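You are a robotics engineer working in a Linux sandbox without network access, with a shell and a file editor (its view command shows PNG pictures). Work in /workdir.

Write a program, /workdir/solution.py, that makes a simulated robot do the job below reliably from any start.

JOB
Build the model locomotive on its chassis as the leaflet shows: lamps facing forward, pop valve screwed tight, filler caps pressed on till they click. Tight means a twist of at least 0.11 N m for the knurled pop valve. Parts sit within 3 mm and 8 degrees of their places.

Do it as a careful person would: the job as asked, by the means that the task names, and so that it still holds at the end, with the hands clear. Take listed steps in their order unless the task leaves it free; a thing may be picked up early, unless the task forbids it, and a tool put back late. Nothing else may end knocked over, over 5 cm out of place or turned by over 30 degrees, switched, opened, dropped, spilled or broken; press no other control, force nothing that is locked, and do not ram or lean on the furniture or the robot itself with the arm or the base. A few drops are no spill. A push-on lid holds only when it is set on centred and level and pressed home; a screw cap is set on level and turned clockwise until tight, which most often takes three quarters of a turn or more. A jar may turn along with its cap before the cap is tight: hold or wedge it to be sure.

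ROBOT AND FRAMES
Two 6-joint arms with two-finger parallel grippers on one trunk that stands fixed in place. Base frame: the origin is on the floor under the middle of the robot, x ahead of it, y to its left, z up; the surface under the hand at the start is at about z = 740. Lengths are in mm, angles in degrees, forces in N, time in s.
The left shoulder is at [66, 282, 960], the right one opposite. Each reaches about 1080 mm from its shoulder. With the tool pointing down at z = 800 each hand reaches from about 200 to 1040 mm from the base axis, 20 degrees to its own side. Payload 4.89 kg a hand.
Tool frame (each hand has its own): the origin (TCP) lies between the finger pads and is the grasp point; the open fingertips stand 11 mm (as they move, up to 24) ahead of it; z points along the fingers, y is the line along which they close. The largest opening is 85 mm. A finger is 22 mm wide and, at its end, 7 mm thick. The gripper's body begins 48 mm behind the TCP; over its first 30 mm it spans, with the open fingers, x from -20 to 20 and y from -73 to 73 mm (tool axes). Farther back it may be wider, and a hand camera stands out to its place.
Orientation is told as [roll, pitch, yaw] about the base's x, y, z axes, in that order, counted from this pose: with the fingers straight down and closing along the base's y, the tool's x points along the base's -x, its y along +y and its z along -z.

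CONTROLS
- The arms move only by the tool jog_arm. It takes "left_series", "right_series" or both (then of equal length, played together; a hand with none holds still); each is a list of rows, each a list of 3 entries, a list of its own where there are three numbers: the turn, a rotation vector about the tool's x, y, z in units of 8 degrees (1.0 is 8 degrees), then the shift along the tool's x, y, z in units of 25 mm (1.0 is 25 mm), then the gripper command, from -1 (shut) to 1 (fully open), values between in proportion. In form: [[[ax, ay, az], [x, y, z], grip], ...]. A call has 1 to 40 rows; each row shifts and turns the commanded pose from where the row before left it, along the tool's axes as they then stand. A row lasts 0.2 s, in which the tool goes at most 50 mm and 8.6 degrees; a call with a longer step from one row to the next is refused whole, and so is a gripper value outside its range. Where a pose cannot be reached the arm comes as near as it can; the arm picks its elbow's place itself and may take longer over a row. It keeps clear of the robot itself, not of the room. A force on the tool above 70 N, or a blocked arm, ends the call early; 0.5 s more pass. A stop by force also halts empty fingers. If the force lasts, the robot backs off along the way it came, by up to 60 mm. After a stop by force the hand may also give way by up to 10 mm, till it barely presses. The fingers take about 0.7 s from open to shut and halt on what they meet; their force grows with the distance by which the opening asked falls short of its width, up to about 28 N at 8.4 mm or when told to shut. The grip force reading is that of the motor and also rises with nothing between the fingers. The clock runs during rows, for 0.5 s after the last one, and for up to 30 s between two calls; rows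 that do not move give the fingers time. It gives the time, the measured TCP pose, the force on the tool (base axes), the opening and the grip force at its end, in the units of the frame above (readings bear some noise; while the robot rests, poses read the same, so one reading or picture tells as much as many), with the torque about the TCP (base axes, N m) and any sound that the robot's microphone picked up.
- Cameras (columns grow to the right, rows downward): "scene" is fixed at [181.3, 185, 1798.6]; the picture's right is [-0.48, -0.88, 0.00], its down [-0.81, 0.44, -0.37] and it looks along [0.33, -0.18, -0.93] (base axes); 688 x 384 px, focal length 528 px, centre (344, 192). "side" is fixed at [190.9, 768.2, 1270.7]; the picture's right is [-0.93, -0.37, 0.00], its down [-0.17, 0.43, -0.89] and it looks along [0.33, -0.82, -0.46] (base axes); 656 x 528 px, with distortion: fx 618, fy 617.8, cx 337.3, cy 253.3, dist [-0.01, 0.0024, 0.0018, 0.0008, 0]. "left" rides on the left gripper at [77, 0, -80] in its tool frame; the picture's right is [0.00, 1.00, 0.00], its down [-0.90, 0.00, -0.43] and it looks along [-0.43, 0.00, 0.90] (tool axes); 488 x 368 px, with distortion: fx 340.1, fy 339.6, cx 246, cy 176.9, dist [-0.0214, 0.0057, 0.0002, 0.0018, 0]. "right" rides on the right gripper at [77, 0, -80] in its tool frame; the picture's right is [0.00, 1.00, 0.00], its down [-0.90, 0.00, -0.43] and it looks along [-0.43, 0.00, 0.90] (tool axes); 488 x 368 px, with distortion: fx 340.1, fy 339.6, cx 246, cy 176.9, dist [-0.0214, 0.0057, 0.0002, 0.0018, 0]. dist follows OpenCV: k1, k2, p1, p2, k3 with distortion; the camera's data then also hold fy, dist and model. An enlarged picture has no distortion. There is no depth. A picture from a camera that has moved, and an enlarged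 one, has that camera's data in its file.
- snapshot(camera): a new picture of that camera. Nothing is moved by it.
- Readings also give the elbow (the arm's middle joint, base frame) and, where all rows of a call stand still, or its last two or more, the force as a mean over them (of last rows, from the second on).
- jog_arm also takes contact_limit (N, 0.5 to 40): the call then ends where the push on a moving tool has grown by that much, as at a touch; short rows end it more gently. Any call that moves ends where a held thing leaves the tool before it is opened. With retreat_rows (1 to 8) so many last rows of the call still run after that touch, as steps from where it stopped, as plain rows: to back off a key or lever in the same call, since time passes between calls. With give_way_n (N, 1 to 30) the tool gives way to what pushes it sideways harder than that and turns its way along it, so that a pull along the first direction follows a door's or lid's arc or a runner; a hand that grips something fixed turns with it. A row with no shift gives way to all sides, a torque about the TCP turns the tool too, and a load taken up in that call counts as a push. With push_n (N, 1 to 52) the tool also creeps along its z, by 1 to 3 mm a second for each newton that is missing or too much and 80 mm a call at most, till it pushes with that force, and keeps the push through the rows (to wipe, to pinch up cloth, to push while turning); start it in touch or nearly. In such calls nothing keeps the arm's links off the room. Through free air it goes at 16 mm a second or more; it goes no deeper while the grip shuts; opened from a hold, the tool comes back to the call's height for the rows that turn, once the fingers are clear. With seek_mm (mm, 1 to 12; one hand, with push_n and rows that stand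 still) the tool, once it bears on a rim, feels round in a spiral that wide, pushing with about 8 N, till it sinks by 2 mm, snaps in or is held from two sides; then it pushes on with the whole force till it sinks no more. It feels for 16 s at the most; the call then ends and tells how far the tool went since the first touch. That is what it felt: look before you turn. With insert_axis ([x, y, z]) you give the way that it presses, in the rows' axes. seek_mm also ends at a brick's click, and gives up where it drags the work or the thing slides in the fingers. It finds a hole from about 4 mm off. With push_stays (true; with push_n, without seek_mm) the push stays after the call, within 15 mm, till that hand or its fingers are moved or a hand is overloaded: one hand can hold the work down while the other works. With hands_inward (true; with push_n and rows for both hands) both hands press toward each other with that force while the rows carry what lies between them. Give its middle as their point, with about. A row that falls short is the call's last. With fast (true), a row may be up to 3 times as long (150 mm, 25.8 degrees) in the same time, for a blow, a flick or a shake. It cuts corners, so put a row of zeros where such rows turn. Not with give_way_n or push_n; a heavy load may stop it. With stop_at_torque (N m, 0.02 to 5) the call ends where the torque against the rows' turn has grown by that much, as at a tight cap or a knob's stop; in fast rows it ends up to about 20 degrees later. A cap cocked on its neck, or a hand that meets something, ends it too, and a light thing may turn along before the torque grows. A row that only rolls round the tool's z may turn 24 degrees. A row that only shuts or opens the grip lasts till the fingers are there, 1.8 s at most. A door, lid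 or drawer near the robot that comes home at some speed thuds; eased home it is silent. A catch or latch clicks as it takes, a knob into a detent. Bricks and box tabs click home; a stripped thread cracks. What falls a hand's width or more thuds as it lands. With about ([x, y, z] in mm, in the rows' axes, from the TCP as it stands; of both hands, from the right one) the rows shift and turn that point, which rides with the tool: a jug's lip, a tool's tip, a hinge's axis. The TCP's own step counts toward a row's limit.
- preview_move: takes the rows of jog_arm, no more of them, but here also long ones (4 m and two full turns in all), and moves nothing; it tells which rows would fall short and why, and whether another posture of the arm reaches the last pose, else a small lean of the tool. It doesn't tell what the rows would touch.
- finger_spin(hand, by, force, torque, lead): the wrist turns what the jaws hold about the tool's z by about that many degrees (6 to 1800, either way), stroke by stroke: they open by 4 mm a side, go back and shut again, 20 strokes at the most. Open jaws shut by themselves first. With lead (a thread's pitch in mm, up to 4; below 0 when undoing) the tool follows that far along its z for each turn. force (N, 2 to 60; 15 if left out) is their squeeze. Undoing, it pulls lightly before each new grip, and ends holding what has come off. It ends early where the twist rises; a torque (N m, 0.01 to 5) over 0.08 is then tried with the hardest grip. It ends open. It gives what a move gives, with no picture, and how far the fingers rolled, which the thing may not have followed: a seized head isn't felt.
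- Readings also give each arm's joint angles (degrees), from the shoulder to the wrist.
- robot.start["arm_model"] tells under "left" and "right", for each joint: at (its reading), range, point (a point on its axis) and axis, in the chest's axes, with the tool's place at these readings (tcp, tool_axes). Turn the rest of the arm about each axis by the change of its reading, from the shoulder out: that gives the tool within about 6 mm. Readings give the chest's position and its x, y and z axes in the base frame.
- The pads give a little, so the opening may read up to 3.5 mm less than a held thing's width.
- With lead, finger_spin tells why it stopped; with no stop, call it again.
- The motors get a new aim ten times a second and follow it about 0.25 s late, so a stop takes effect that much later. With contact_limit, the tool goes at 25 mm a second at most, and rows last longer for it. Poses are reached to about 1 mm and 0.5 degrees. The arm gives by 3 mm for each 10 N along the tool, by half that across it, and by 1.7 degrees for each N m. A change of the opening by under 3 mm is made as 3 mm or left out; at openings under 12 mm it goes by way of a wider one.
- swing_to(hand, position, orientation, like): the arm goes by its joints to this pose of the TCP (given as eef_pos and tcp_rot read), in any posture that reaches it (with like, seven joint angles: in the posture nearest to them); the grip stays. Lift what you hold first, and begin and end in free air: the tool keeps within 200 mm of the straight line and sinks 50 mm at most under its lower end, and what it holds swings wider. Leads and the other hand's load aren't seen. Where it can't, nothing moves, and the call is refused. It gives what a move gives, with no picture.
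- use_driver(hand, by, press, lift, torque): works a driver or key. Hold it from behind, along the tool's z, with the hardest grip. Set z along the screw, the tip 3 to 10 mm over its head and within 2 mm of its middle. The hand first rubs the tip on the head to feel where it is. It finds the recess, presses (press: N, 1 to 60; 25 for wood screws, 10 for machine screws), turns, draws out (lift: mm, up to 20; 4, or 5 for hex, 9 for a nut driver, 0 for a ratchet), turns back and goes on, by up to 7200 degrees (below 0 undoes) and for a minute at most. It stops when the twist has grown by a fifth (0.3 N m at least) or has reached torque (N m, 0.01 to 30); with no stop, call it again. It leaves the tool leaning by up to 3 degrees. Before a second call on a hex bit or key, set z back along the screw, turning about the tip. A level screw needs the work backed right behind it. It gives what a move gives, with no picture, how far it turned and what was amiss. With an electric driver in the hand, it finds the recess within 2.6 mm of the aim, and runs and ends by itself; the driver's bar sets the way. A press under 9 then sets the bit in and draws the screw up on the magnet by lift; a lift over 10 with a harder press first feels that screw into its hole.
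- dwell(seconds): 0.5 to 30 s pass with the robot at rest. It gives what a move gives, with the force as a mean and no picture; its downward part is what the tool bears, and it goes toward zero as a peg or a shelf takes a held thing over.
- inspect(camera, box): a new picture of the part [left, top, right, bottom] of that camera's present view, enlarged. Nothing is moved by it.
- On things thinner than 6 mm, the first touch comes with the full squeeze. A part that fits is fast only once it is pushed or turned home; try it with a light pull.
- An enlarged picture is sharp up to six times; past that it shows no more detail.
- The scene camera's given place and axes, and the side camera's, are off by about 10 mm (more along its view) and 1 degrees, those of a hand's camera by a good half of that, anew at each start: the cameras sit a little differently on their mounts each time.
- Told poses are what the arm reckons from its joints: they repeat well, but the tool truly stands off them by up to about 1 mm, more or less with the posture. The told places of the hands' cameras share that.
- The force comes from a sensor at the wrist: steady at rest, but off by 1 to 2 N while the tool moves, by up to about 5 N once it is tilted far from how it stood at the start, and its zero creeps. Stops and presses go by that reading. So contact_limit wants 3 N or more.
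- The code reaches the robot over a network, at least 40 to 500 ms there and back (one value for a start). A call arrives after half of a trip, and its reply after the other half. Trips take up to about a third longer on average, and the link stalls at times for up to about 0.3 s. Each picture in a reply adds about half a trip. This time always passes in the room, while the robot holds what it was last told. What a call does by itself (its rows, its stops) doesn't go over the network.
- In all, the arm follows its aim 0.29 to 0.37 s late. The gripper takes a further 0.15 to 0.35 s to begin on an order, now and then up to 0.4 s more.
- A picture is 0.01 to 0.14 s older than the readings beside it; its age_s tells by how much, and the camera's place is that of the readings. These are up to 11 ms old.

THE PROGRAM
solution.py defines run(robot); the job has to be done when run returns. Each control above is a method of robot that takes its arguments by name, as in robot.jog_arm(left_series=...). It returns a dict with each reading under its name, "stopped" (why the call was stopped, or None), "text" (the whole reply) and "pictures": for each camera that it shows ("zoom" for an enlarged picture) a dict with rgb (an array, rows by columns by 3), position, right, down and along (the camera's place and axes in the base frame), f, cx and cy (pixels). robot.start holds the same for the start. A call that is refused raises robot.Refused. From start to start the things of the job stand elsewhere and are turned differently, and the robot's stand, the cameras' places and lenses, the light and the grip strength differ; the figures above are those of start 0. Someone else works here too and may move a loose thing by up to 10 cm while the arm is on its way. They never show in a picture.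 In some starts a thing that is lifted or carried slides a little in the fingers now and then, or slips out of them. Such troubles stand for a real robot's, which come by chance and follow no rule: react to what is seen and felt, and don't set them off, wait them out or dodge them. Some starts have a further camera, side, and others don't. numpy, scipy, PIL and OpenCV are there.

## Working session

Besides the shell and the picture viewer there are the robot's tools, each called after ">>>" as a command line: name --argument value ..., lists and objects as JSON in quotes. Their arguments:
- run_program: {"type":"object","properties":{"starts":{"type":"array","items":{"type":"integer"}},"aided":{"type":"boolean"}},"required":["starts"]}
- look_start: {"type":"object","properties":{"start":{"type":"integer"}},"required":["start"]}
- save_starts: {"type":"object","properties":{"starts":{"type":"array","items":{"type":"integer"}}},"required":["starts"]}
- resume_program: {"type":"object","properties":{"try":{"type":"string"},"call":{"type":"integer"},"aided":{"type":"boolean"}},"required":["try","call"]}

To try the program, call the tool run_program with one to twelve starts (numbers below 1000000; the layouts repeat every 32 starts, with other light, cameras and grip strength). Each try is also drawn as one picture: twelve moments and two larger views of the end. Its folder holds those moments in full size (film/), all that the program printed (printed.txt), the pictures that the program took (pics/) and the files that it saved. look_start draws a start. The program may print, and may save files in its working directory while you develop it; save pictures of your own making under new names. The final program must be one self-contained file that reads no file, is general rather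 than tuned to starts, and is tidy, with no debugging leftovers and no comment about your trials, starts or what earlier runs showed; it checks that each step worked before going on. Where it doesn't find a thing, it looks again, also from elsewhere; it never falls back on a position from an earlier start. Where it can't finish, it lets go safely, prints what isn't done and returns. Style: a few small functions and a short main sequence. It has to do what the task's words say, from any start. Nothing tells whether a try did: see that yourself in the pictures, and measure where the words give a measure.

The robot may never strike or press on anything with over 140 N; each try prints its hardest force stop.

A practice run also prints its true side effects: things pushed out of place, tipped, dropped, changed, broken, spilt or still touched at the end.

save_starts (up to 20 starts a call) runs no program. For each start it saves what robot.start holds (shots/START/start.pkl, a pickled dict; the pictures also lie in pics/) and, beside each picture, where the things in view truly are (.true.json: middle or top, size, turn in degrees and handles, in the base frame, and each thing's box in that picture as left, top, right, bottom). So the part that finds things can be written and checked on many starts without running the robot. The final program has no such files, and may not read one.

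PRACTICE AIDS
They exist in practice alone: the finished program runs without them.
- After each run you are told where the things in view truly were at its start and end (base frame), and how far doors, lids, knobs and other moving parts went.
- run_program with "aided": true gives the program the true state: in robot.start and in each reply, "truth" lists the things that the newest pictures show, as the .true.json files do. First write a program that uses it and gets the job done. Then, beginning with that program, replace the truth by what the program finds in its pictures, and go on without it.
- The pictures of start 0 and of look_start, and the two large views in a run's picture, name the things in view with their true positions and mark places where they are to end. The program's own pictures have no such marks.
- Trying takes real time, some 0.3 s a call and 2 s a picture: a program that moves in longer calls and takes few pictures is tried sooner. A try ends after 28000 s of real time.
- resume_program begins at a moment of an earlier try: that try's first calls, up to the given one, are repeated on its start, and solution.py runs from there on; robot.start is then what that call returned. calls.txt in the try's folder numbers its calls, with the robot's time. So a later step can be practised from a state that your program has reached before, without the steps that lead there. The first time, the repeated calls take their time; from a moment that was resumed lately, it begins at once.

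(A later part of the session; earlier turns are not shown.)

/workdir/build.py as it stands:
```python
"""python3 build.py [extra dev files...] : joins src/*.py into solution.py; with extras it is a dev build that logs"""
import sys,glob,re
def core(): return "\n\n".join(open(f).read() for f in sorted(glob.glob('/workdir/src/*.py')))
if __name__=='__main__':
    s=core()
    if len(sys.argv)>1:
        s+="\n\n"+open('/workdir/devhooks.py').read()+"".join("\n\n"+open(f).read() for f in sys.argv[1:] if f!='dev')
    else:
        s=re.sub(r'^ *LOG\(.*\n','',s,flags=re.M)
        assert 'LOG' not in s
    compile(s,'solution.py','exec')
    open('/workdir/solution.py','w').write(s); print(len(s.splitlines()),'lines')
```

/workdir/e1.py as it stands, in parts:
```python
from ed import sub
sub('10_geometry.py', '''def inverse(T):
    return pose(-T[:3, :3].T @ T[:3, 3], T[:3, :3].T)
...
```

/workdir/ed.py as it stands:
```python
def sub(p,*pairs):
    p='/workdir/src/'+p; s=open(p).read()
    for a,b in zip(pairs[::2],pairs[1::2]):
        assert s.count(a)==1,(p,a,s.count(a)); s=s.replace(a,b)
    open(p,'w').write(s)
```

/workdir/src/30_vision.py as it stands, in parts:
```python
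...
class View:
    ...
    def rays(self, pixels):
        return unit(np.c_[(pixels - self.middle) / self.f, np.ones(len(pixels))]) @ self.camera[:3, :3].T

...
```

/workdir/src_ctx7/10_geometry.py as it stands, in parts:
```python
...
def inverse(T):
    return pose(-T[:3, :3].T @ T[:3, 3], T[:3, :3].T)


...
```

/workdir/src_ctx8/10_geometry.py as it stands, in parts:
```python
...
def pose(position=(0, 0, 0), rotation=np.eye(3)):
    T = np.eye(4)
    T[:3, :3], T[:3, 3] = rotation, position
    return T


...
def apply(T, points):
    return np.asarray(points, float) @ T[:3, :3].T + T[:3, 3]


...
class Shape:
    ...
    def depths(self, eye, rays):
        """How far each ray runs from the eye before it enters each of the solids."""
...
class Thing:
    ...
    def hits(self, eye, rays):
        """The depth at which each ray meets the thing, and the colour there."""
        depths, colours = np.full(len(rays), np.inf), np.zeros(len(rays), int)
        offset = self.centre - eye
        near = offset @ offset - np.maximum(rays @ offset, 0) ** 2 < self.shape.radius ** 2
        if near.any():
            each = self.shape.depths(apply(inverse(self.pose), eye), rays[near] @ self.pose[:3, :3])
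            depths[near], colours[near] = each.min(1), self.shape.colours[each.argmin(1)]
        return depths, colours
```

>>> run_program --starts '[0,10,11,12,14,15]'

```text
start 0: the program ran to its end; ended at 1812 s after 812 calls; force stops 0; side effects: none; picture: runs/022_start0/film.png
truly, at the start (base frame, mm): side tank middle [558.0, 347.0, 758.0], turned 45.0 degrees; side tank middle [379.0, 60.0, 765.0], turned 110.0 degrees; green boiler middle [656.0, 249.0, 785.0], turned -83.0 degrees; black smokebox middle [630.0, -283.0, 786.0], turned -90.0 degrees; smokebox door middle [416.0, -85.0, 768.0], turned -74.0 degrees; copper capped chimney middle [642.0, -351.0, 772.0], turned 22.0 degrees; brass dome middle [571.0, -464.0, 755.0], turned 88.0 degrees; red gas tank middle [352.0, -155.0, 751.0], turned -88.0 degrees; cab front middle [533.0, 142.0, 797.0], turned -90.0 degrees; coal bunker middle [533.0, 227.0, 797.0], turned -90.0 degrees; cab roof middle [425.0, -472.0, 753.0], turned 78.0 degrees; front buffer middle [406.0, -35.0, 756.0], turned -40.0 degrees; white head lamp middle [624.0, 125.0, 761.0], turned 171.0 degrees; front buffer middle [465.0, -161.0, 757.0], turned -5.0 degrees; white head lamp middle [660.0, -96.0, 761.0], turned 59.0 degrees; tank filler cap middle [501.0, 60.0, 755.0], turned -154.0 degrees
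truly, at the end (base frame, mm): side tank middle [541.0, -80.0, 839.0], turned -90.0 degrees; side tank middle [620.0, -80.0, 839.0], turned -90.0 degrees; green boiler middle [581.0, -85.0, 857.0], turned -90.0 degrees; black smokebox middle [581.0, -161.0, 858.0], turned -90.0 degrees; smokebox door middle [581.0, -181.0, 854.0], turned -90.0 degrees; copper capped chimney middle [581.0, -161.0, 906.0], turned -106.0 degrees; brass dome middle [580.0, -107.0, 895.0], turned -99.0 degrees; red gas tank middle [580.0, 3.0, 843.0], turned 86.0 degrees; cab front middle [580.0, -20.0, 869.0], turned -90.0 degrees; coal bunker middle [581.0, 31.0, 869.0], turned -90.0 degrees; cab roof middle [581.0, 1.0, 919.0], turned 90.0 degrees; front buffer middle [548.0, -202.0, 807.0], turned -90.0 degrees; white head lamp middle [622.0, -192.0, 833.0], turned -90.0 degrees; front buffer middle [612.0, -202.0, 807.0], turned -90.0 degrees; white head lamp middle [539.0, -192.0, 833.0], turned -89.0 degrees; tank filler cap middle [541.0, -80.0, 858.0], turned 50.0 degrees
The locomotive is built.

start 10: the program did not end by itself; ended at 707 s after 388 calls; force stops 0; side effects: none; picture: runs/022_start10/film.png
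truly, at the start (base frame, mm): side tank middle [518.0, 340.0, 758.0], turned 162.0 degrees; side tank middle [447.0, 73.0, 767.0], turned 164.0 degrees; green boiler middle [659.0, 173.0, 785.0], turned 174.0 degrees; black smokebox middle [402.0, -61.0, 786.0], turned -61.0 degrees; smokebox door middle [688.0, -274.0, 761.0], turned 168.0 degrees; copper capped chimney middle [531.0, -488.0, 763.0], turned -153.0 degrees; brass dome middle [620.0, -471.0, 755.0], turned 143.0 degrees; red gas tank middle [672.0, -73.0, 771.0], turned 18.0 degrees; cab front middle [533.0, 142.0, 797.0], turned -90.0 degrees; coal bunker middle [533.0, 227.0, 797.0], turned -90.0 degrees; cab roof middle [427.0, -444.0, 759.0], turned 121.0 degrees; front buffer middle [449.0, -128.0, 757.0], turned 173.0 degrees; white head lamp middle [419.0, -6.0, 761.0], turned 93.0 degrees; front buffer middle [418.0, -173.0, 756.0], turned -17.0 degrees; white head lamp middle [518.0, -265.0, 761.0], turned 157.0 degrees; tank filler cap middle [535.0, 107.0, 755.0], turned -49.0 degrees
truly, at the end (base frame, mm): side tank middle [541.0, -80.0, 839.0], turned 90.0 degrees; side tank middle [620.0, -80.0, 839.0], turned 90.0 degrees; green boiler middle [581.0, -85.0, 857.0], turned -90.0 degrees; black smokebox middle [581.0, -161.0, 858.0], turned -90.0 degrees; smokebox door middle [688.0, -274.0, 761.0], turned 168.0 degrees; copper capped chimney middle [581.0, -161.0, 906.0], turned 94.0 degrees; brass dome middle [581.0, -107.0, 895.0], turned 120.0 degrees; red gas tank middle [672.0, -73.0, 771.0], turned 18.0 degrees; cab front middle [533.0, 142.0, 797.0], turned -90.0 degrees; coal bunker middle [533.0, 227.0, 797.0], turned -90.0 degrees; cab roof middle [427.0, -444.0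, 759.0], turned 121.0 degrees; front buffer middle [449.0, -128.0, 757.0], turned 173.0 degrees; white head lamp middle [419.0, -6.0, 761.0], turned 93.0 degrees; front buffer middle [419.0, -173.0, 756.0], turned -17.0 degrees; white head lamp middle [518.0, -265.0, 761.0], turned 157.0 degrees; tank filler cap middle [541.0, -80.0, 858.0], turned 105.0 degrees

start 11: the program ran to its end; ended at 1982 s after 957 calls; force stops 0; side effects: none; picture: runs/022_start11/film.png
truly, at the start (base frame, mm): side tank middle [555.0, 420.0, 763.0], turned 72.0 degrees; side tank middle [519.0, 129.0, 767.0], turned -102.0 degrees; green boiler middle [774.0, 342.0, 785.0], turned -92.0 degrees; black smokebox middle [730.0, -183.0, 786.0], turned -90.0 degrees; smokebox door middle [630.0, -208.0, 777.0], turned -90.0 degrees; copper capped chimney middle [667.0, -269.0, 772.0], turned 57.0 degrees; brass dome middle [712.0, -386.0, 755.0], turned 73.0 degrees; red gas tank middle [514.0, -206.0, 771.0], turned 73.0 degrees; cab front middle [633.0, 242.0, 797.0], turned -90.0 degrees; coal bunker middle [633.0, 327.0, 797.0], turned -90.0 degrees; cab roof middle [564.0, -336.0, 760.0], turned -71.0 degrees; front buffer middle [538.0, -79.0, 757.0], turned 14.0 degrees; white head lamp middle [531.0, 58.0, 761.0], turned -11.0 degrees; front buffer middle [481.0, -143.0, 747.0], turned 106.0 degrees; white head lamp middle [601.0, -153.0, 761.0], turned 153.0 degrees; tank filler cap middle [600.0, 62.0, 755.0], turned -75.0 degrees
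truly, at the end (base frame, mm): side tank middle [642.0, 20.0, 839.0], turned -90.0 degrees; side tank middle [719.0, 20.0, 839.0], turned 90.0 degrees; green boiler middle [680.0, 15.0, 857.0], turned -89.0 degrees; black smokebox middle [681.0, -61.0, 858.0], turned -90.0 degrees; smokebox door middle [681.0, -81.0, 855.0], turned -90.0 degrees; copper capped chimney middle [681.0, -61.0, 906.0], turned 103.0 degrees; brass dome middle [680.0, -7.0, 895.0], turned -151.0 degrees; red gas tank middle [680.0, 103.0, 843.0], turned -134.0 degrees; cab front middle [681.0, 80.0, 869.0], turned -90.0 degrees; coal bunker middle [680.0, 131.0, 869.0], turned -90.0 degrees; cab roof middle [680.0, 102.0, 919.0], turned 90.0 degrees; front buffer middle [713.0, -102.0, 807.0], turned -90.0 degrees; white head lamp middle [639.0, -92.0, 833.0], turned -90.0 degrees; front buffer middle [648.0, -103.0, 807.0], turned -89.0 degrees; white head lamp middle [722.0, -92.0, 833.0], turned -90.0 degrees; tank filler cap middle [719.0, 20.0, 858.0], turned -58.0 degrees
Setback: the pop valve has left the fingers.
Setback: the lamp has left the fingers.
The locomotive is built.

start 12: the program ran to its end; ended at 1840 s after 947 calls; force stops 0; side effects: none; picture: runs/022_start12/film.png
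truly, at the start (base frame, mm): side tank middle [421.0, 174.0, 767.0], turned 143.0 degrees; side tank middle [758.0, 184.0, 767.0], turned -39.0 degrees; green boiler middle [646.0, 278.0, 785.0], turned 46.0 degrees; black smokebox middle [658.0, -81.0, 786.0], turned 162.0 degrees; smokebox door middle [968.0, -119.0, 768.0], turned -107.0 degrees; copper capped chimney middle [1036.0, -97.0, 772.0], turned -76.0 degrees; brass dome middle [840.0, -311.0, 759.0], turned -24.0 degrees; red gas tank middle [696.0, -28.0, 771.0], turned -172.0 degrees; cab front middle [595.0, 159.0, 797.0], turned -45.0 degrees; coal bunker middle [535.0, 219.0, 797.0], turned -45.0 degrees; cab roof middle [940.0, -357.0, 754.0], turned -3.0 degrees; front buffer middle [777.0, -172.0, 757.0], turned 159.0 degrees; white head lamp middle [591.0, -72.0, 748.0], turned -20.0 degrees; front buffer middle [709.0, -105.0, 757.0], turned 41.0 degrees; white head lamp middle [880.0, 68.0, 761.0], turned 86.0 degrees; tank filler cap middle [659.0, 144.0, 755.0], turned -127.0 degrees
truly, at the end (base frame, mm): side tank middle [758.0, 8.0, 839.0], turned 135.0 degrees; side tank middle [813.0, 63.0, 839.0], turned 135.0 degrees; green boiler middle [789.0, 32.0, 857.0], turned -44.0 degrees; black smokebox middle [842.0, -22.0, 858.0], turned -45.0 degrees; smokebox door middle [856.0, -36.0, 855.0], turned -45.0 degrees; copper capped chimney middle [842.0, -22.0, 906.0], turned -89.0 degrees; brass dome middle [805.0, 16.0, 895.0], turned 110.0 degrees; red gas tank middle [726.0, 94.0, 843.0], turned -93.0 degrees; cab front middle [742.0, 78.0, 869.0], turned 135.0 degrees; coal bunker middle [706.0, 114.0, 869.0], turned -44.0 degrees; cab roof middle [726.0, 93.0, 919.0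], turned -45.0 degrees; front buffer middle [895.0, -28.0, 807.0], turned -44.0 degrees; white head lamp middle [835.0, -72.0, 833.0], turned -45.0 degrees; front buffer middle [849.0, -74.0, 807.0], turned -45.0 degrees; white head lamp middle [893.0, -14.0, 833.0], turned -45.0 degrees; tank filler cap middle [813.0, 63.0, 858.0], turned -12.0 degrees
Setback: the side tank has left the fingers.
Setback: the boiler has left the fingers.
The locomotive is built.

start 14: the program ran to its end; ended at 1784 s after 892 calls; force stops 0; side effects: none; picture: runs/022_start14/film.png
truly, at the start (base frame, mm): side tank middle [313.0, 276.0, 767.0], turned -67.0 degrees; side tank middle [327.0, 127.0, 767.0], turned -90.0 degrees; green boiler middle [561.0, 256.0, 785.0], turned 35.0 degrees; black smokebox middle [302.0, 24.0, 786.0], turned -78.0 degrees; smokebox door middle [430.0, -258.0, 777.0], turned -90.0 degrees; copper capped chimney middle [300.0, -309.0, 772.0], turned -79.0 degrees; brass dome middle [550.0, -440.0, 755.0], turned 20.0 degrees; red gas tank middle [312.0, -153.0, 771.0], turned -17.0 degrees; cab front middle [433.0, 192.0, 797.0], turned -90.0 degrees; coal bunker middle [433.0, 277.0, 797.0], turned -90.0 degrees; cab roof middle [383.0, -362.0, 763.0], turned -16.0 degrees; front buffer middle [276.0, -235.0, 752.0], turned 160.0 degrees; white head lamp middle [454.0, -211.0, 761.0], turned 40.0 degrees; front buffer middle [374.0, -114.0, 757.0], turned 19.0 degrees; white head lamp middle [388.0, -193.0, 761.0], turned 9.0 degrees; tank filler cap middle [395.0, 131.0, 755.0], turned 46.0 degrees
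truly, at the end (base frame, mm): side tank middle [441.0, -29.0, 839.0], turned 90.0 degrees; side tank middle [519.0, -29.0, 839.0], turned 90.0 degrees; green boiler middle [480.0, -34.0, 857.0], turned -90.0 degrees; black smokebox middle [480.0, -110.0, 858.0], turned -91.0 degrees; smokebox door middle [480.0, -130.0, 855.0], turned -91.0 degrees; copper capped chimney middle [481.0, -110.0, 906.0], turned -69.0 degrees; brass dome middle [480.0, -57.0, 895.0], turned 72.0 degrees; red gas tank middle [480.0, 54.0, 843.0], turned 39.0 degrees; cab front middle [480.0, 31.0, 869.0], turned -90.0 degrees; coal bunker middle [481.0, 82.0, 869.0], turned -90.0 degrees; cab roof middle [480.0, 53.0, 919.0], turned -90.0 degrees; front buffer middle [448.0, -151.0, 807.0], turned -90.0 degrees; white head lamp middle [439.0, -141.0, 833.0], turned -89.0 degrees; front buffer middle [512.0, -152.0, 807.0], turned -92.0 degrees; white head lamp middle [521.0, -141.0, 833.0], turned -90.0 degrees; tank filler cap middle [441.0, -29.0, 858.0], turned 41.0 degrees
The locomotive is built.

start 15: the program ran to its end; ended at 1667 s after 877 calls; force stops 0; side effects: none; picture: runs/022_start15/film.png
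truly, at the start (base frame, mm): side tank middle [453.0, 279.0, 767.0], turned 71.0 degrees; side tank middle [443.0, 139.0, 767.0], turned 87.0 degrees; green boiler middle [725.0, 286.0, 785.0], turned 156.0 degrees; black smokebox middle [637.0, -217.0, 786.0], turned 162.0 degrees; smokebox door middle [476.0, -45.0, 768.0], turned 157.0 degrees; copper capped chimney middle [756.0, -276.0, 763.0], turned -34.0 degrees; brass dome middle [470.0, -289.0, 764.0], turned -53.0 degrees; red gas tank middle [484.0, 35.0, 771.0], turned 63.0 degrees; cab front middle [583.0, 192.0, 797.0], turned -90.0 degrees; coal bunker middle [583.0, 277.0, 797.0], turned -90.0 degrees; cab roof middle [636.0, -438.0, 748.0], turned -97.0 degrees; front buffer middle [404.0, -185.0, 746.0], turned 9.0 degrees; white head lamp middle [718.0, -92.0, 761.0], turned -81.0 degrees; front buffer middle [474.0, -177.0, 756.0], turned -115.0 degrees; white head lamp middle [507.0, -106.0, 761.0], turned -70.0 degrees; tank filler cap middle [531.0, -36.0, 755.0], turned 28.0 degrees
truly, at the end (base frame, mm): side tank middle [591.0, -30.0, 839.0], turned 90.0 degrees; side tank middle [670.0, -30.0, 839.0], turned 90.0 degrees; green boiler middle [630.0, -35.0, 857.0], turned -91.0 degrees; black smokebox middle [630.0, -111.0, 858.0], turned -90.0 degrees; smokebox door middle [631.0, -131.0, 855.0], turned -90.0 degrees; copper capped chimney middle [631.0, -111.0, 906.0], turned 53.0 degrees; brass dome middle [630.0, -57.0, 895.0], turned 86.0 degrees; red gas tank middle [631.0, 53.0, 843.0], turned 54.0 degrees; cab front middle [631.0, 30.0, 869.0], turned -90.0 degrees; coal bunker middle [630.0, 81.0, 869.0], turned -90.0 degrees; cab roof middle [630.0, 53.0, 919.0],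 turned 90.0 degrees; front buffer middle [598.0, -152.0, 807.0], turned -90.0 degrees; white head lamp middle [671.0, -142.0, 833.0], turned -91.0 degrees; front buffer middle [662.0, -153.0, 807.0], turned -90.0 degrees; white head lamp middle [589.0, -142.0, 833.0], turned -89.0 degrees; tank filler cap middle [591.0, -30.0, 858.0], turned 127.0 degrees
The locomotive is built.
```

```bash
cd /workdir; ./L 022_start10 | tail -14; cat runs/022_start10/printed.txt | tail; tail -3 runs/022_start10/calls.txt; ls -la runs/022_start10 | head; pgrep -af "python" | head; tail -n 2 o1.txt | cut -c1-200; free -m; for r in 0 11 12 14 15; do ./L 022_start$r | tail -1 | cut -c1-60; done
```

```text
889#348 ===== chimney
894#355 examined chimney right 96 0.75 0.4 0.0 [0. 0.8 -0.3 0.2 -0.2 -0. ]
894#355 in place? chimney [-0.03 0.71 -0.32] 0.24
894#355 in place? chimney [-0.03 0.71 -0.32] 0.24
894#355 ===== dome
905#361 examined dome right 98 0.84 0.99 0.0 [-0.1 0.3 -1.1 -0. 2.8 -118.9]
908#361 plan right cost 1.24 w 28.0 grip [-0. 0. 26.76] leans [(1.0), (0.0)]
914#367 last look 99 0.78 74 [-0.05 -0.01 -0. ] [-0.53 0.88 0.01]
915#370 gripped dome opening 27.9 of 28.0 miss [0.05 -0.2 -0.22 -0.12 0.41 -0.19] F [0.4 0.6 0.3]
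916#372 weight dome 0.39 [0.7 0.9 -2.3]
922#376 in hand 100 0.85 0.85 [-0.09 0.07 -0.08] [-0.09 0.34 -0. ]
922#377 chassis 101 0.95 68 [-0.51 0.43 -0. ] [0. -0.15 0. -0. -0. 0. ]
925#379 touch [0.45 0.15 -0.08 -0.08 0.07 0.17] F [-0.1 1.4 -0.2] op 27.9
926#381 ===== dome
386 703.4 s preview_move
387 706.9 s jog_arm
388 707.0 s inspect
total 1628
drwxr-xr-x  4 agent agent    4096 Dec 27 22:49 .
drwxr-xr-x 42 agent agent    4096 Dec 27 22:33 ..
-rw-r--r--  1 agent agent    7975 Jan  1  1970 calls.txt
drwxr-xr-x  2 agent agent    4096 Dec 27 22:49 film
-rw-r--r--  1 agent agent 1495132 Jan  1  1970 film.png
-rw-r--r--  1 agent agent   17611 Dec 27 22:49 log.txt
drwxr-xr-x  2 agent agent   12288 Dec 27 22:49 pics
-rw-r--r--  1 agent agent       0 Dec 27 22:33 printed.txt
-rw-r--r--  1 agent agent  111699 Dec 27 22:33 solution.py
   190s grasps 23 costly [('filler cap', 5.9, 0), ('filler cap', 4.1, 0), ('lamp', 4.1, 0)]
--- scene 2 [580. -30. 821.   0.   0. -90.]
               total        used        free      shared  buff/cache   available
Mem:            3984         351        3530          13         333        3633
Swap:              0           0           0
1693#810 check lamp 0.72 412 [0.49 0.97 -0.17 0.69 0.88 -1.0
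1681#955 check lamp 0.72 419 [0.1 0.36 -0.23 0.66 0.81 -0.25
1748#945 check lamp 0.8 447 [0.47 0.75 -0.08 0.29 -0.46 0.3 
1803#890 check lamp 0.76 417 [-0.07 0.05 -0.16 0.22 -0.07 0.
1657#875 check lamp 0.73 383 [-0.01 0.45 -0.49 0.21 0.08 -0.
```

```bash
cd /workdir && export OMP_NUM_THREADS=1 OPENBLAS_NUM_THREADS=1 DEVLOG=/tmp/x.log; python3 - <<'E'
from ed import sub
sub('10_geometry.py','''        near = offset @ offset - np.maximum(rays @ offset, 0) ** 2 < self.shape.radius ** 2
        if near.any():
            each = self.shape.depths(apply(inverse(self.pose), eye), rays[near] @ self.pose[:3, :3])
            depths[near], colours[near] = each.min(1), self.shape.colours[each.argmin(1)]
''','''        near = np.flatnonzero(offset @ offset - np.maximum(rays @ offset, 0) ** 2 < self.shape.radius ** 2)
        for first in range(0, len(near), 800):
            batch = near[first:first + 800]
            each = self.shape.depths(apply(inverse(self.pose), eye), rays[batch] @ self.pose[:3, :3])
            depths[batch], colours[batch] = each.min(1), self.shape.colours[each.argmin(1)]
''')
E
sed -i '/^for k in/d; /^for p in b.loose/,/setdown/d' t38.py; python3 t38.py; for r in 0 11 12 14 15; do echo "== $r"; ./L 022_start$r | grep -E "SETBACK|seek \[|leant|heard|held thing|survey [0-9.]* .* \[|short" | grep -vE "survey|snap" | cut -c1-170; done
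```

```text
import (115, 115)
bench kept 48 peak 48 rss (158, 158) t 0.1
evidence kept 205 peak 208 rss (377, 376) t 5.7
locate kept 0 peak 29 rss (383, 407) t 5.7
locate kept 0 peak 35 rss (384, 416) t 3.0
== 0
== 11
1026#425 < jog_arm {} {'stopped': 'stopped in row 20 (left hand): the held thing left the tool; the commanded pose is now the measured one', 'stopped in row 20 (left hand
1026#425 SETBACK the pop valve has left the fingers 
1525#821 < jog_arm {} {'stopped': 'stopped in row 7 (right hand): the held thing left the tool; the commanded pose is now the measured one', 'heard': 'thud', 'stopped in 
1525#821 SETBACK the lamp has left the fingers 
== 12
755#175 < jog_arm {} {'stopped': 'stopped in row 5 (left hand): the held thing left the tool; the commanded pose is now the measured one', 'stopped in row 5 (left hand)':
755#175 SETBACK the side tank has left the fingers 
978#341 < jog_arm {} {'stopped': 'stopped in row 12 (left hand): the held thing left the tool; the commanded pose is now the measured one', 'heard': 'thud', 'stopped in r
978#341 SETBACK the boiler has left the fingers 
== 14
1491#616 seek [0.17 -0.05 0.45 0.04 -0.68 -0.12] F [-0.1 0.3 0.6]
1623#722 seek [2.66 0.19 -3.39 0.23 -1.07 0.26] F [-1.7 -3.4 -0.9]
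== 15
```

```bash
cd /workdir; grep -l crack runs/*/log.txt; ./L 022_start14 | grep -B7 -A6 "#722 seek" | cut -c1-200; for r in 0 11 12 14 15; do ./L 022_start$r | grep " check " | awk '{printf "%s ", $0; print ""}' | sed 's/.*check //' | awk -F'[][]' '{split($2,a," "); n=split($1,b," "); if (b[n-1]<0.55 || a[1]^2+a[2]^2+a[3]^2>3) print "'$r'", $0}'; done
```

```text
1591#711 gripped buffer opening 22.1 of 21.8 miss [-0.4 -0.46 -0.22 -0.29 -0.19 0.04] F [0.8 1. 0.3]
1592#713 weight buffer 0.09 [0.6 1.3 -0.6]
1597#717 in hand 170 0.81 0.81 [0.05 0.01 0.01] [-0. -0.12 -0.04]
1598#718 chassis 171 0.86 167 [1.08 0.42 -0. ] [-0.57 0.96 -0. -0. -0. 0.06]
1600#720 touch [0.23 -0.45 18.01 -0.28 0.03 0.26] F [-1.7 -3.5 -1.3] op 22.1
1602#721 push [0.1 -0.36 17.89 -0.27 -0.2 0.16] F [-1.7 -9.1 -0.5]
1623#722 < jog_arm {'push_n': 12, 'insert_axis': [0.99, 0.00, -0.00], 'seek_mm': 4} {'stopped': 'stopped in row 5 (right hand): it sank and bears again, or is held from two sides; the commanded pose i
1623#722 seek [2.66 0.19 -3.39 0.23 -1.07 0.26] F [-1.7 -3.4 -0.9]
1625#724 ===== buffer
1633#731 chassis anew 172 [0.85 0.85 0.85] [-0.3 -0.76 -0. 0. 0. 0.04] [-0.87 0.2 -0. -0. -0. 0.1 ]
1641#737 examined buffer right 175 0.78 0.29 0.0 [0.4 -0.5 0. 0.8 3.4 -1.1]
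1641#737 in place? buffer [0.09 0.06 0.35] 3.53
1641#737 in place? buffer [0.09 0.06 0.35] 3.53
1641#737 ===== buffer
12 boiler 0.86 1333 [0.65 1.54 0.69 0.09 0.41 0.36] 
12 coal bunker 0.72 484 [0.89 1.82 0.92 0.58 -0.42 -0.05] 
12 cab front 0.72 600 [0.07 0.91 1.72 0.31 -0.29 0.04] 
12 buffer 0.86 163 [-0.58 -1.78 1.08 -1.12 -0.37 -0. ] 
14 smokebox 0.76 749 [0.32 1.95 -0.83 1.81 0.22 -0.41] 
15 smokebox 0.7 727 [0.26 2.22 -0.16 1.26 -0.12 -0.24] 
```

View /workdir/runs/022_start12/film.png

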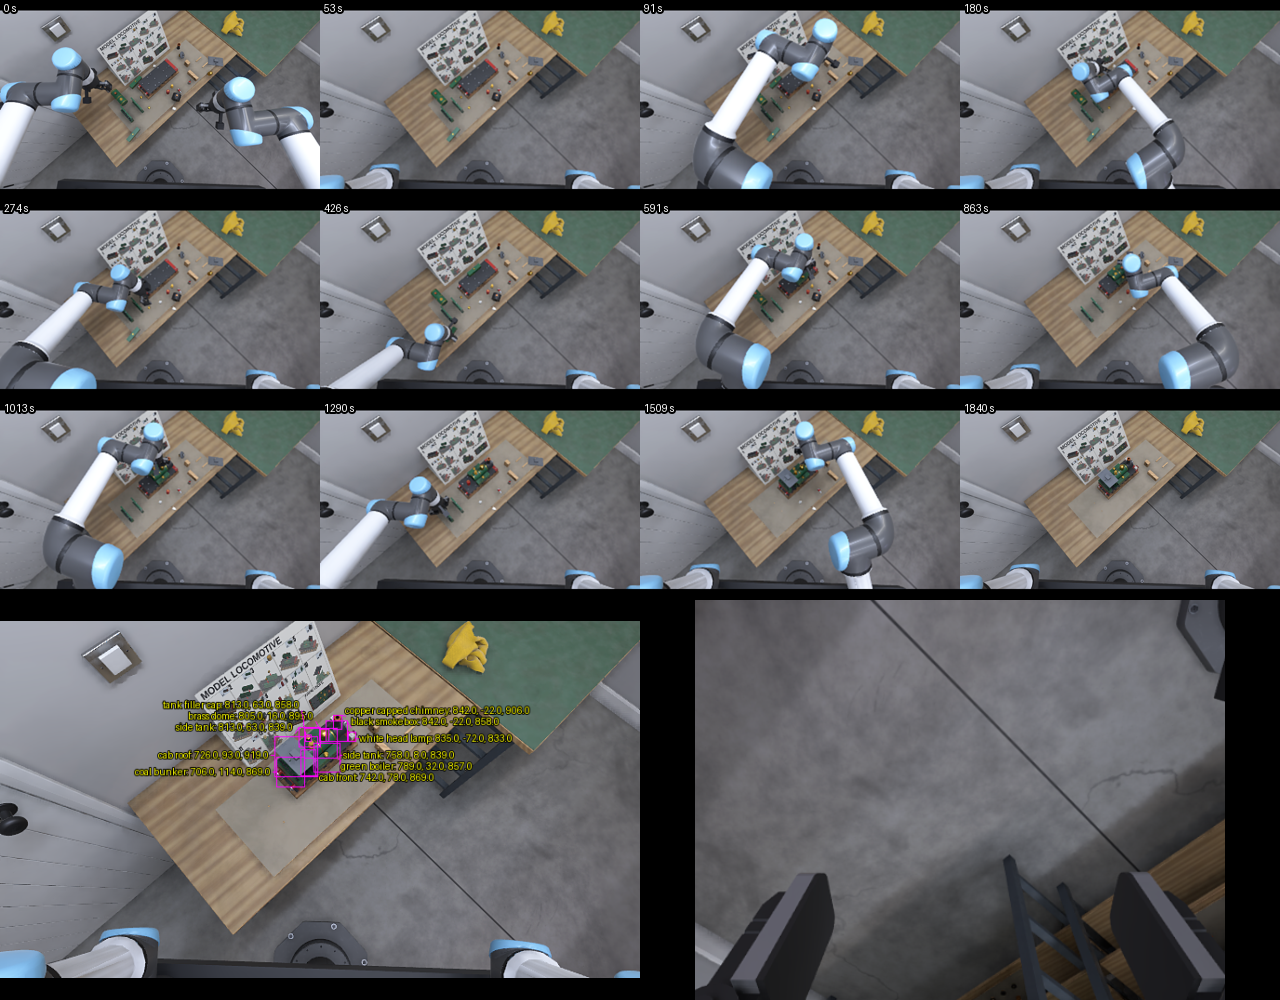

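```bash
cd /workdir; python3 build.py dev; cat > S <<'E'
#!/bin/bash
# S RUNNO : summary of the troubles in all starts of a run
for d in /workdir/runs/$1_*; do r=$(basename $d); echo "== $r $(tail -1 $d/log.txt | cut -c1-18)"; /workdir/L $r | grep -E "SETBACK|seek \[|leant|crack|Traceback|Error|short" | cut -c1-${W:-150}; /workdir/L $r | grep " check " | sed 's/.*check //' | awk -F'[][]' '{split($2,a," "); n=split($1,b," "); if (b[n-1]<0.5 || a[1]^2+a[2]^2+a[3]^2>6) print "   check", $0}'; done
E
chmod +x S
```

```text
2235 lines
```

>>> run_program --starts '[35,36,37,38,42,45]'

```text
start 35: the program ran to its end; ended at 1702 s after 932 calls; force stops 0; side effects: none; picture: runs/023_start35/film.png
truly, at the start (base frame, mm): side tank middle [256.0, 240.0, 767.0], turned -127.0 degrees; side tank middle [290.0, 96.0, 767.0], turned 92.0 degrees; green boiler middle [513.0, 242.0, 785.0], turned 41.0 degrees; black smokebox middle [274.0, -206.0, 786.0], turned -16.0 degrees; smokebox door middle [394.0, -260.0, 768.0], turned -113.0 degrees; copper capped chimney middle [504.0, -474.0, 763.0], turned -79.0 degrees; brass dome middle [458.0, -348.0, 764.0], turned -17.0 degrees; red gas tank middle [251.0, -136.0, 771.0], turned 106.0 degrees; cab front middle [383.0, 142.0, 797.0], turned -90.0 degrees; coal bunker middle [383.0, 227.0, 797.0], turned -90.0 degrees; cab roof middle [270.0, -441.0, 758.0], turned 72.0 degrees; front buffer middle [307.0, -297.0, 757.0], turned 161.0 degrees; white head lamp middle [473.0, 106.0, 761.0], turned 78.0 degrees; front buffer middle [291.0, -24.0, 756.0], turned -79.0 degrees; white head lamp middle [522.0, -4.0, 761.0], turned 105.0 degrees; tank filler cap middle [381.0, 95.0, 755.0],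 turned -26.0 degrees
truly, at the end (base frame, mm): side tank middle [391.0, -80.0, 839.0], turned 90.0 degrees; side tank middle [469.0, -80.0, 839.0], turned -90.0 degrees; green boiler middle [430.0, -85.0, 857.0], turned -90.0 degrees; black smokebox middle [431.0, -161.0, 858.0], turned -90.0 degrees; smokebox door middle [430.0, -181.0, 855.0], turned -91.0 degrees; copper capped chimney middle [431.0, -161.0, 906.0], turned -105.0 degrees; brass dome middle [431.0, -107.0, 895.0], turned 91.0 degrees; red gas tank middle [430.0, 3.0, 843.0], turned -30.0 degrees; cab front middle [430.0, -20.0, 869.0], turned -90.0 degrees; coal bunker middle [430.0, 31.0, 869.0], turned -90.0 degrees; cab roof middle [431.0, 2.0, 919.0], turned 90.0 degrees; front buffer middle [462.0, -202.0, 807.0], turned -90.0 degrees; white head lamp middle [389.0, -192.0, 833.0], turned -90.0 degrees; front buffer middle [398.0, -202.0, 807.0], turned -89.0 degrees; white head lamp middle [472.0, -192.0, 833.0], turned -90.0 degrees; tank filler cap middle [391.0, -80.0, 858.0], turned -146.0 degrees
The locomotive is built.

start 36: the program ran to its end; ended at 1740 s after 849 calls; force stops 0; side effects: none; picture: runs/023_start36/film.png
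truly, at the start (base frame, mm): side tank middle [427.0, 262.0, 767.0], turned -90.0 degrees; side tank middle [415.0, 63.0, 767.0], turned 91.0 degrees; green boiler middle [456.0, 386.0, 776.0], turned -126.0 degrees; black smokebox middle [630.0, -233.0, 786.0], turned -90.0 degrees; smokebox door middle [530.0, -258.0, 777.0], turned -90.0 degrees; copper capped chimney middle [706.0, -313.0, 763.0], turned -58.0 degrees; brass dome middle [564.0, -421.0, 755.0], turned 63.0 degrees; red gas tank middle [357.0, 143.0, 751.0], turned -90.0 degrees; cab front middle [533.0, 192.0, 797.0], turned -90.0 degrees; coal bunker middle [533.0, 277.0, 797.0], turned -90.0 degrees; cab roof middle [473.0, -338.0, 765.0], turned -90.0 degrees; front buffer middle [411.0, -157.0, 756.0], turned -93.0 degrees; white head lamp middle [459.0, 141.0, 761.0], turned -24.0 degrees; front buffer middle [408.0, -94.0, 757.0], turned -130.0 degrees; white head lamp middle [622.0, -189.0, 761.0], turned 174.0 degrees; tank filler cap middle [570.0, 150.0, 755.0], turned 83.0 degrees
truly, at the end (base frame, mm): side tank middle [541.0, -30.0, 839.0], turned 90.0 degrees; side tank middle [619.0, -29.0, 839.0], turned 90.0 degrees; green boiler middle [580.0, -34.0, 857.0], turned -91.0 degrees; black smokebox middle [581.0, -110.0, 858.0], turned -90.0 degrees; smokebox door middle [581.0, -131.0, 854.0], turned -90.0 degrees; copper capped chimney middle [580.0, -111.0, 906.0], turned 165.0 degrees; brass dome middle [580.0, -56.0, 895.0], turned -149.0 degrees; red gas tank middle [580.0, 54.0, 843.0], turned 19.0 degrees; cab front middle [580.0, 30.0, 869.0], turned -90.0 degrees; coal bunker middle [580.0, 81.0, 869.0], turned -90.0 degrees; cab roof middle [581.0, 53.0,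 919.0], turned 90.0 degrees; front buffer middle [613.0, -152.0, 807.0], turned -89.0 degrees; white head lamp middle [540.0, -142.0, 833.0], turned -90.0 degrees; front buffer middle [549.0, -152.0, 807.0], turned -90.0 degrees; white head lamp middle [622.0, -141.0, 833.0], turned -91.0 degrees; tank filler cap middle [541.0, -30.0, 858.0], turned 174.0 degrees
The locomotive is built.

start 37: the program ran to its end; ended at 2029 s after 978 calls; force stops 0; side effects: none; picture: runs/023_start37/film.png
truly, at the start (base frame, mm): side tank middle [614.0, 322.0, 763.0], turned 76.0 degrees; side tank middle [449.0, 96.0, 767.0], turned 91.0 degrees; green boiler middle [469.0, 290.0, 783.0], turned 56.0 degrees; black smokebox middle [680.0, -283.0, 786.0], turned -90.0 degrees; smokebox door middle [580.0, -308.0, 777.0], turned -90.0 degrees; copper capped chimney middle [576.0, -503.0, 763.0], turned 154.0 degrees; brass dome middle [817.0, -384.0, 754.0], turned 59.0 degrees; red gas tank middle [468.0, -31.0, 771.0], turned -15.0 degrees; cab front middle [583.0, 142.0, 797.0], turned -90.0 degrees; coal bunker middle [583.0, 227.0, 797.0], turned -90.0 degrees; cab roof middle [483.0, -423.0, 763.0], turned 19.0 degrees; front buffer middle [546.0, -228.0, 757.0], turned -104.0 degrees; white head lamp middle [455.0, -241.0, 761.0], turned 80.0 degrees; front buffer middle [491.0, -188.0, 757.0], turned 179.0 degrees; white head lamp middle [501.0, 63.0, 761.0], turned 47.0 degrees; tank filler cap middle [543.0, 52.0, 755.0], turned 106.0 degrees
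truly, at the end (base frame, mm): side tank middle [591.0, -80.0, 839.0], turned -90.0 degrees; side tank middle [669.0, -80.0, 839.0], turned -90.0 degrees; green boiler middle [630.0, -85.0, 857.0], turned -90.0 degrees; black smokebox middle [630.0, -161.0, 858.0], turned -90.0 degrees; smokebox door middle [630.0, -181.0, 855.0], turned -90.0 degrees; copper capped chimney middle [630.0, -161.0, 906.0], turned -24.0 degrees; brass dome middle [631.0, -107.0, 895.0], turned 58.0 degrees; red gas tank middle [630.0, 3.0, 843.0], turned 27.0 degrees; cab front middle [630.0, -20.0, 869.0], turned -90.0 degrees; coal bunker middle [630.0, 31.0, 869.0], turned -90.0 degrees; cab roof middle [630.0, 1.0, 919.0], turned -90.0 degrees; front buffer middle [662.0, -202.0, 807.0], turned -91.0 degrees; white head lamp middle [671.0, -192.0, 833.0], turned -90.0 degrees; front buffer middle [598.0, -202.0, 807.0], turned -90.0 degrees; white head lamp middle [589.0, -192.0, 833.0], turned -90.0 degrees; tank filler cap middle [669.0, -80.0, 858.0], turned 78.0 degrees
Setback: the fingers did not close on the filler cap.
Setback: the smokebox has left the fingers.
Setback: the gas tank has left the fingers.
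The locomotive is built.

start 38: the program ran to its end; ended at 6937 s after 4752 calls; force stops 0; side effects: loco buffer0 on the floor; picture: runs/023_start38/film.png
truly, at the start (base frame, mm): side tank middle [424.0, 300.0, 764.0], turned -112.0 degrees; side tank middle [426.0, 13.0, 767.0], turned -91.0 degrees; green boiler middle [661.0, 234.0, 785.0], turned 52.0 degrees; black smokebox middle [603.0, -296.0, 786.0], turned -40.0 degrees; smokebox door middle [530.0, -308.0, 777.0], turned -90.0 degrees; copper capped chimney middle [371.0, -393.0, 763.0], turned -72.0 degrees; brass dome middle [420.0, -440.0, 764.0], turned 75.0 degrees; red gas tank middle [401.0, -81.0, 771.0], turned -37.0 degrees; cab front middle [533.0, 142.0, 797.0], turned -90.0 degrees; coal bunker middle [533.0, 227.0, 797.0], turned -90.0 degrees; cab roof middle [634.0, -481.0, 748.0], turned 91.0 degrees; front buffer middle [423.0, -239.0, 757.0], turned 8.0 degrees; white head lamp middle [400.0, -191.0, 761.0], turned 84.0 degrees; front buffer middle [475.0, -48.0, 756.0], turned -87.0 degrees; white head lamp middle [457.0, -165.0, 761.0], turned 10.0 degrees; tank filler cap middle [588.0, 109.0, 755.0], turned 17.0 degrees
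truly, at the end (base frame, mm): side tank middle [542.0, -80.0, 839.0], turned -90.0 degrees; side tank middle [620.0, -80.0, 839.0], turned 90.0 degrees; green boiler middle [581.0, -85.0, 857.0], turned -90.0 degrees; black smokebox middle [580.0, -161.0, 858.0], turned -92.0 degrees; smokebox door middle [580.0, -181.0, 855.0], turned -92.0 degrees; copper capped chimney middle [580.0, -161.0, 906.0], turned -46.0 degrees; brass dome middle [581.0, -107.0, 895.0], turned 96.0 degrees; red gas tank middle [581.0, 3.0, 843.0], turned -68.0 degrees; cab front middle [581.0, -20.0, 869.0], turned -90.0 degrees; coal bunker middle [581.0, 31.0, 869.0], turned -90.0 degrees; cab roof middle [581.0, 2.0, 919.0], turned 90.0 degrees; front buffer middle [193.0, -160.0, 8.0], turned -11.0 degrees; white head lamp middle [400.0, -191.0, 761.0], turned 84.0 degrees; front buffer middle [612.0, -202.0, 807.0], turned -89.0 degrees; white head lamp middle [457.0, -165.0, 761.0], turned 10.0 degrees; tank filler cap middle [620.0, -80.0, 858.0], turned 9.0 degrees
Setback: the buffer has left the fingers.
Setback: no buffer was found.
Setback: no buffer was found.
Setback: no buffer was found.
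Setback: no buffer was found.
Setback: no buffer was found.
Setback: no buffer was found.
Setback: no buffer was found.
Setback: no buffer was found.
Setback: the buffer cannot be gripped where it lies.
Setback: no buffer was found.
Setback: no buffer was found.
Setback: no buffer was found.
Setback: no buffer was found.
Setback: no buffer was found.
Setback: no buffer was found.
Setback: no buffer was found.
Setback: no buffer was found.
Setback: no buffer was found.
Setback: no buffer was found.
Setback: no buffer was found.
Stopped: the buffer could not be put on.
Not done: buffer, lamp, lamp.

start 42: the program ran to its end; ended at 1844 s after 980 calls; force stops 0; side effects: none; picture: runs/023_start42/film.png
truly, at the start (base frame, mm): side tank middle [518.0, 340.0, 758.0], turned 162.0 degrees; side tank middle [447.0, 73.0, 767.0], turned 164.0 degrees; green boiler middle [659.0, 173.0, 785.0], turned 174.0 degrees; black smokebox middle [402.0, -61.0, 786.0], turned -61.0 degrees; smokebox door middle [688.0, -274.0, 761.0], turned 168.0 degrees; copper capped chimney middle [531.0, -488.0, 763.0], turned -153.0 degrees; brass dome middle [620.0, -471.0, 755.0], turned 143.0 degrees; red gas tank middle [672.0, -73.0, 771.0], turned 18.0 degrees; cab front middle [533.0, 142.0, 797.0], turned -90.0 degrees; coal bunker middle [533.0, 227.0, 797.0], turned -90.0 degrees; cab roof middle [427.0, -444.0, 759.0], turned 121.0 degrees; front buffer middle [449.0, -128.0, 757.0], turned 173.0 degrees; white head lamp middle [419.0, -6.0, 761.0], turned 93.0 degrees; front buffer middle [418.0, -173.0, 756.0], turned -17.0 degrees; white head lamp middle [518.0, -265.0, 761.0], turned 157.0 degrees; tank filler cap middle [535.0, 107.0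, 755.0], turned -49.0 degrees
truly, at the end (base frame, mm): side tank middle [541.0, -79.0, 839.0], turned 90.0 degrees; side tank middle [620.0, -79.0, 839.0], turned -90.0 degrees; green boiler middle [581.0, -84.0, 857.0], turned -90.0 degrees; black smokebox middle [580.0, -160.0, 858.0], turned -90.0 degrees; smokebox door middle [581.0, -180.0, 855.0], turned -90.0 degrees; copper capped chimney middle [580.0, -161.0, 906.0], turned 72.0 degrees; brass dome middle [581.0, -107.0, 895.0], turned -26.0 degrees; red gas tank middle [581.0, 3.0, 843.0], turned -40.0 degrees; cab front middle [580.0, -20.0, 869.0], turned -90.0 degrees; coal bunker middle [581.0, 31.0, 869.0], turned -90.0 degrees; cab roof middle [580.0, 3.0, 919.0], turned 90.0 degrees; front buffer middle [612.0, -202.0, 807.0], turned -90.0 degrees; white head lamp middle [540.0, -192.0, 833.0], turned -90.0 degrees; front buffer middle [549.0, -202.0, 807.0], turned -89.0 degrees; white head lamp middle [622.0, -192.0, 833.0], turned -89.0 degrees; tank filler cap middle [541.0, -79.0, 858.0], turned -113.0 degrees
Setback: the gas tank has left the fingers.
Setback: the gas tank has left the fingers.
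The locomotive is built.

start 45: the program ran to its end; ended at 1897 s after 889 calls; force stops 0; side effects: none; picture: runs/023_start45/film.png
truly, at the start (base frame, mm): side tank middle [513.0, 335.0, 767.0], turned 179.0 degrees; side tank middle [499.0, 173.0, 767.0], turned -178.0 degrees; green boiler middle [678.0, 470.0, 776.0], turned -159.0 degrees; black smokebox middle [506.0, 35.0, 786.0], turned -1.0 degrees; smokebox door middle [594.0, -162.0, 773.0], turned -171.0 degrees; copper capped chimney middle [820.0, -249.0, 752.0], turned -91.0 degrees; brass dome middle [718.0, -340.0, 755.0], turned 174.0 degrees; red gas tank middle [772.0, 107.0, 771.0], turned -133.0 degrees; cab front middle [633.0, 292.0, 797.0], turned -90.0 degrees; coal bunker middle [633.0, 377.0, 797.0], turned -90.0 degrees; cab roof middle [513.0, -298.0, 758.0], turned -45.0 degrees; front buffer middle [523.0, -39.0, 757.0], turned 115.0 degrees; white head lamp middle [465.0, -83.0, 749.0], turned 58.0 degrees; front buffer middle [488.0, -145.0, 755.0], turned 153.0 degrees; white head lamp middle [661.0, -103.0, 761.0], turned -25.0 degrees; tank filler cap middle [618.0, 253.0, 755.0], turned 56.0 degrees
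truly, at the end (base frame, mm): side tank middle [641.0, 70.0, 839.0], turned -90.0 degrees; side tank middle [719.0, 70.0, 839.0], turned -90.0 degrees; green boiler middle [680.0, 65.0, 857.0], turned -91.0 degrees; black smokebox middle [680.0, -11.0, 858.0], turned -90.0 degrees; smokebox door middle [680.0, -31.0, 855.0], turned -90.0 degrees; copper capped chimney middle [680.0, -11.0, 906.0], turned -139.0 degrees; brass dome middle [680.0, 43.0, 895.0], turned 119.0 degrees; red gas tank middle [680.0, 153.0, 843.0], turned -57.0 degrees; cab front middle [630.0, 345.0, 755.0], turned 93.0 degrees; coal bunker middle [634.0, 442.0, 760.0], turned 84.0 degrees; cab roof middle [512.0, -299.0, 758.0], turned -45.0 degrees; front buffer middle [523.0, -39.0, 757.0], turned 115.0 degrees; white head lamp middle [465.0, -83.0, 749.0], turned 58.0 degrees; front buffer middle [487.0, -146.0, 753.0], turned 153.0 degrees; white head lamp middle [661.0, -103.0, 761.0], turned -25.0 degrees; tank filler cap middle [641.0, 70.0, 858.0], turned 146.0 degrees
Setback: the side tank would not go on.
Setback: the boiler has left the fingers.
```

```bash
cd /workdir; ./L 023_start45 | grep -vE "survey|chassis|in place|weight|shut in" | awk '/===== boiler/{f=1} f' | grep -vE "touch \[|last look|in hand" | cut -c1-190 | awk 'NR<=22 || /bunker|front|Trace|File|Error|SETB/'; tail -12 runs/023_start45/log.txt | cut -c1-200
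```

```text
637#398 ===== boiler
646#404 examined boiler left 104 0.81 0.85 0.0 [0.1 0.8 0.1 0.4 -0.4 0.2]
647#404 plan left cost 2.38 w 59.9 grip [-1.05 0. 78.5 ] leans [(0.0), (0.0)]
654#413 gripped boiler opening 59.5 of 59.9 miss [0.53 -0.4 -0.08 -0.19 0.04 0.03] F [0.3 -1. -0.3]
660#417 < jog_arm {} {'stopped': 'stopped in row 21 (left hand): the held thing left the tool; the commanded pose is now the measured one', 'stopped in row 21 (left hand)': 'the held thing l
660#417 SETBACK the boiler has left the fingers 
662#419 ===== boiler
694#444 examined boiler left 117 0.74 0.78 0.0 [0.2 -0.3 -0.4 -0.1 -0. -0. ]
697#444 setting down boiler 2.31 [0. 0. 1. 0.] 5.7
698#444 setting down boiler 2.91 [0. 0. 1. 3.] 5.71
699#444 setting down boiler 3.51 [0. 0. 1. 6.] 5.71
700#444 setting down boiler 3.88 [0.34 0. 0.94 16.35] 6.01
700#444 as it lies 4.59
700#444 plan left cost 4.59 w 57.9 grip [-9.26 15.9 28.95] leans [(36.0), (36.0)]
708#452 gripped boiler opening 58.3 of 57.9 miss [-0.83 -0.37 -0.24 0.01 -0.09 -0.08] F [2. 0.4 -1.8]
723#462 ===== boiler
737#470 examined boiler right 121 0.76 0.96 0.0 [-2.2 -9.7 -5.5 3.4 5.7 -11.4]
737#470 setting down boiler 3.12 [0. 0. 1. 0.] 3.04
737#470 plan right cost 3.04 w 47.8 grip [-0. 10.08 46.01] leans [(30.0), (40.0)]
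745#478 gripped boiler opening 47.7 of 47.8 miss [-0.54 -0.14 0.13 -0.44 0.25 -0.03] F [-0.7 1. 1.8]
757#488 ===== boiler
765#495 examined boiler right 125 0.81 0.92 0.0 [-0.1 -1.1 -0.6 -0.1 0. -0.2]
1209#813 ===== coal bunker
1215#819 examined coal bunker left 191 0.16 0.82 0.0 [-11.6 -6.3 11.7 -15.6 -91.4 -12.5]
1362#889 examined coal bunker left 233 0.69 0.84 0.0 [-2.6 -2.8 1. -0. 5.6 5.4]
1363#889 setting down coal bunker inf [-1. 0. 0. 10.7] False
1363#889 setting down coal bunker inf [-1. 0. 0. 13.7] False
1363#889 setting down coal bunker inf [-1. 0. 0. 16.7] False
1363#889 setting down coal bunker inf [-0.94 0. -0.34 41.52] False
1363#889 setting down coal bunker inf [0. 0. 1. 0.] False
1363#889 setting down coal bunker inf [0. 0. 1. 3.] False
1363#889 setting down coal bunker inf [0. 0. 1. 6.] False
1363#889 setting down coal bunker inf [0. 0.34 0.94 16.72] False
1363#889 Traceback (most recent call last):
 File "solution.py", line 2233, in run
 File "solution.py", line 2174, in run
 File "solution.py", line 2166, in build
 File "solution.py", line 2140, in carry_out
 File "solution.py", line 2101, in safely
 File "solution.py", line 2089, in attempt
 File "solution.py", line 2004, in put_on
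 File "solution.py", line 1897, in rearrange
 File "solution.py", line 1768, in plan_setting_down
 File "solution.py", line 1584, in rough_grips
 File "solution.py", line 1568, in grips_from
TypeError: Grips.__init__() missing 4 required positional arguments: 'tools', 'widths', 'holds', and 'levers'
                                        ~~~~~~~~~^^^^^^^^^^^^^^^^^^^
  File "solution.py", line 1897, in rearrange
    plan = plan_setting_down(bench, part)
  File "solution.py", line 1768, in plan_setting_down
    plan = best_plan(bench, part, rough_grips(part), ends)
                                  ~~~~~~~~~~~^^^^^^
  File "solution.py", line 1584, in rough_grips
    return grips_from(kind, pinches)
  File "solution.py", line 1568, in grips_from
    return Grips(*map(np.concatenate, zip(*found)))
TypeError: Grips.__init__() missing 4 required positional arguments: 'tools', 'widths', 'holds', and 'levers'
```

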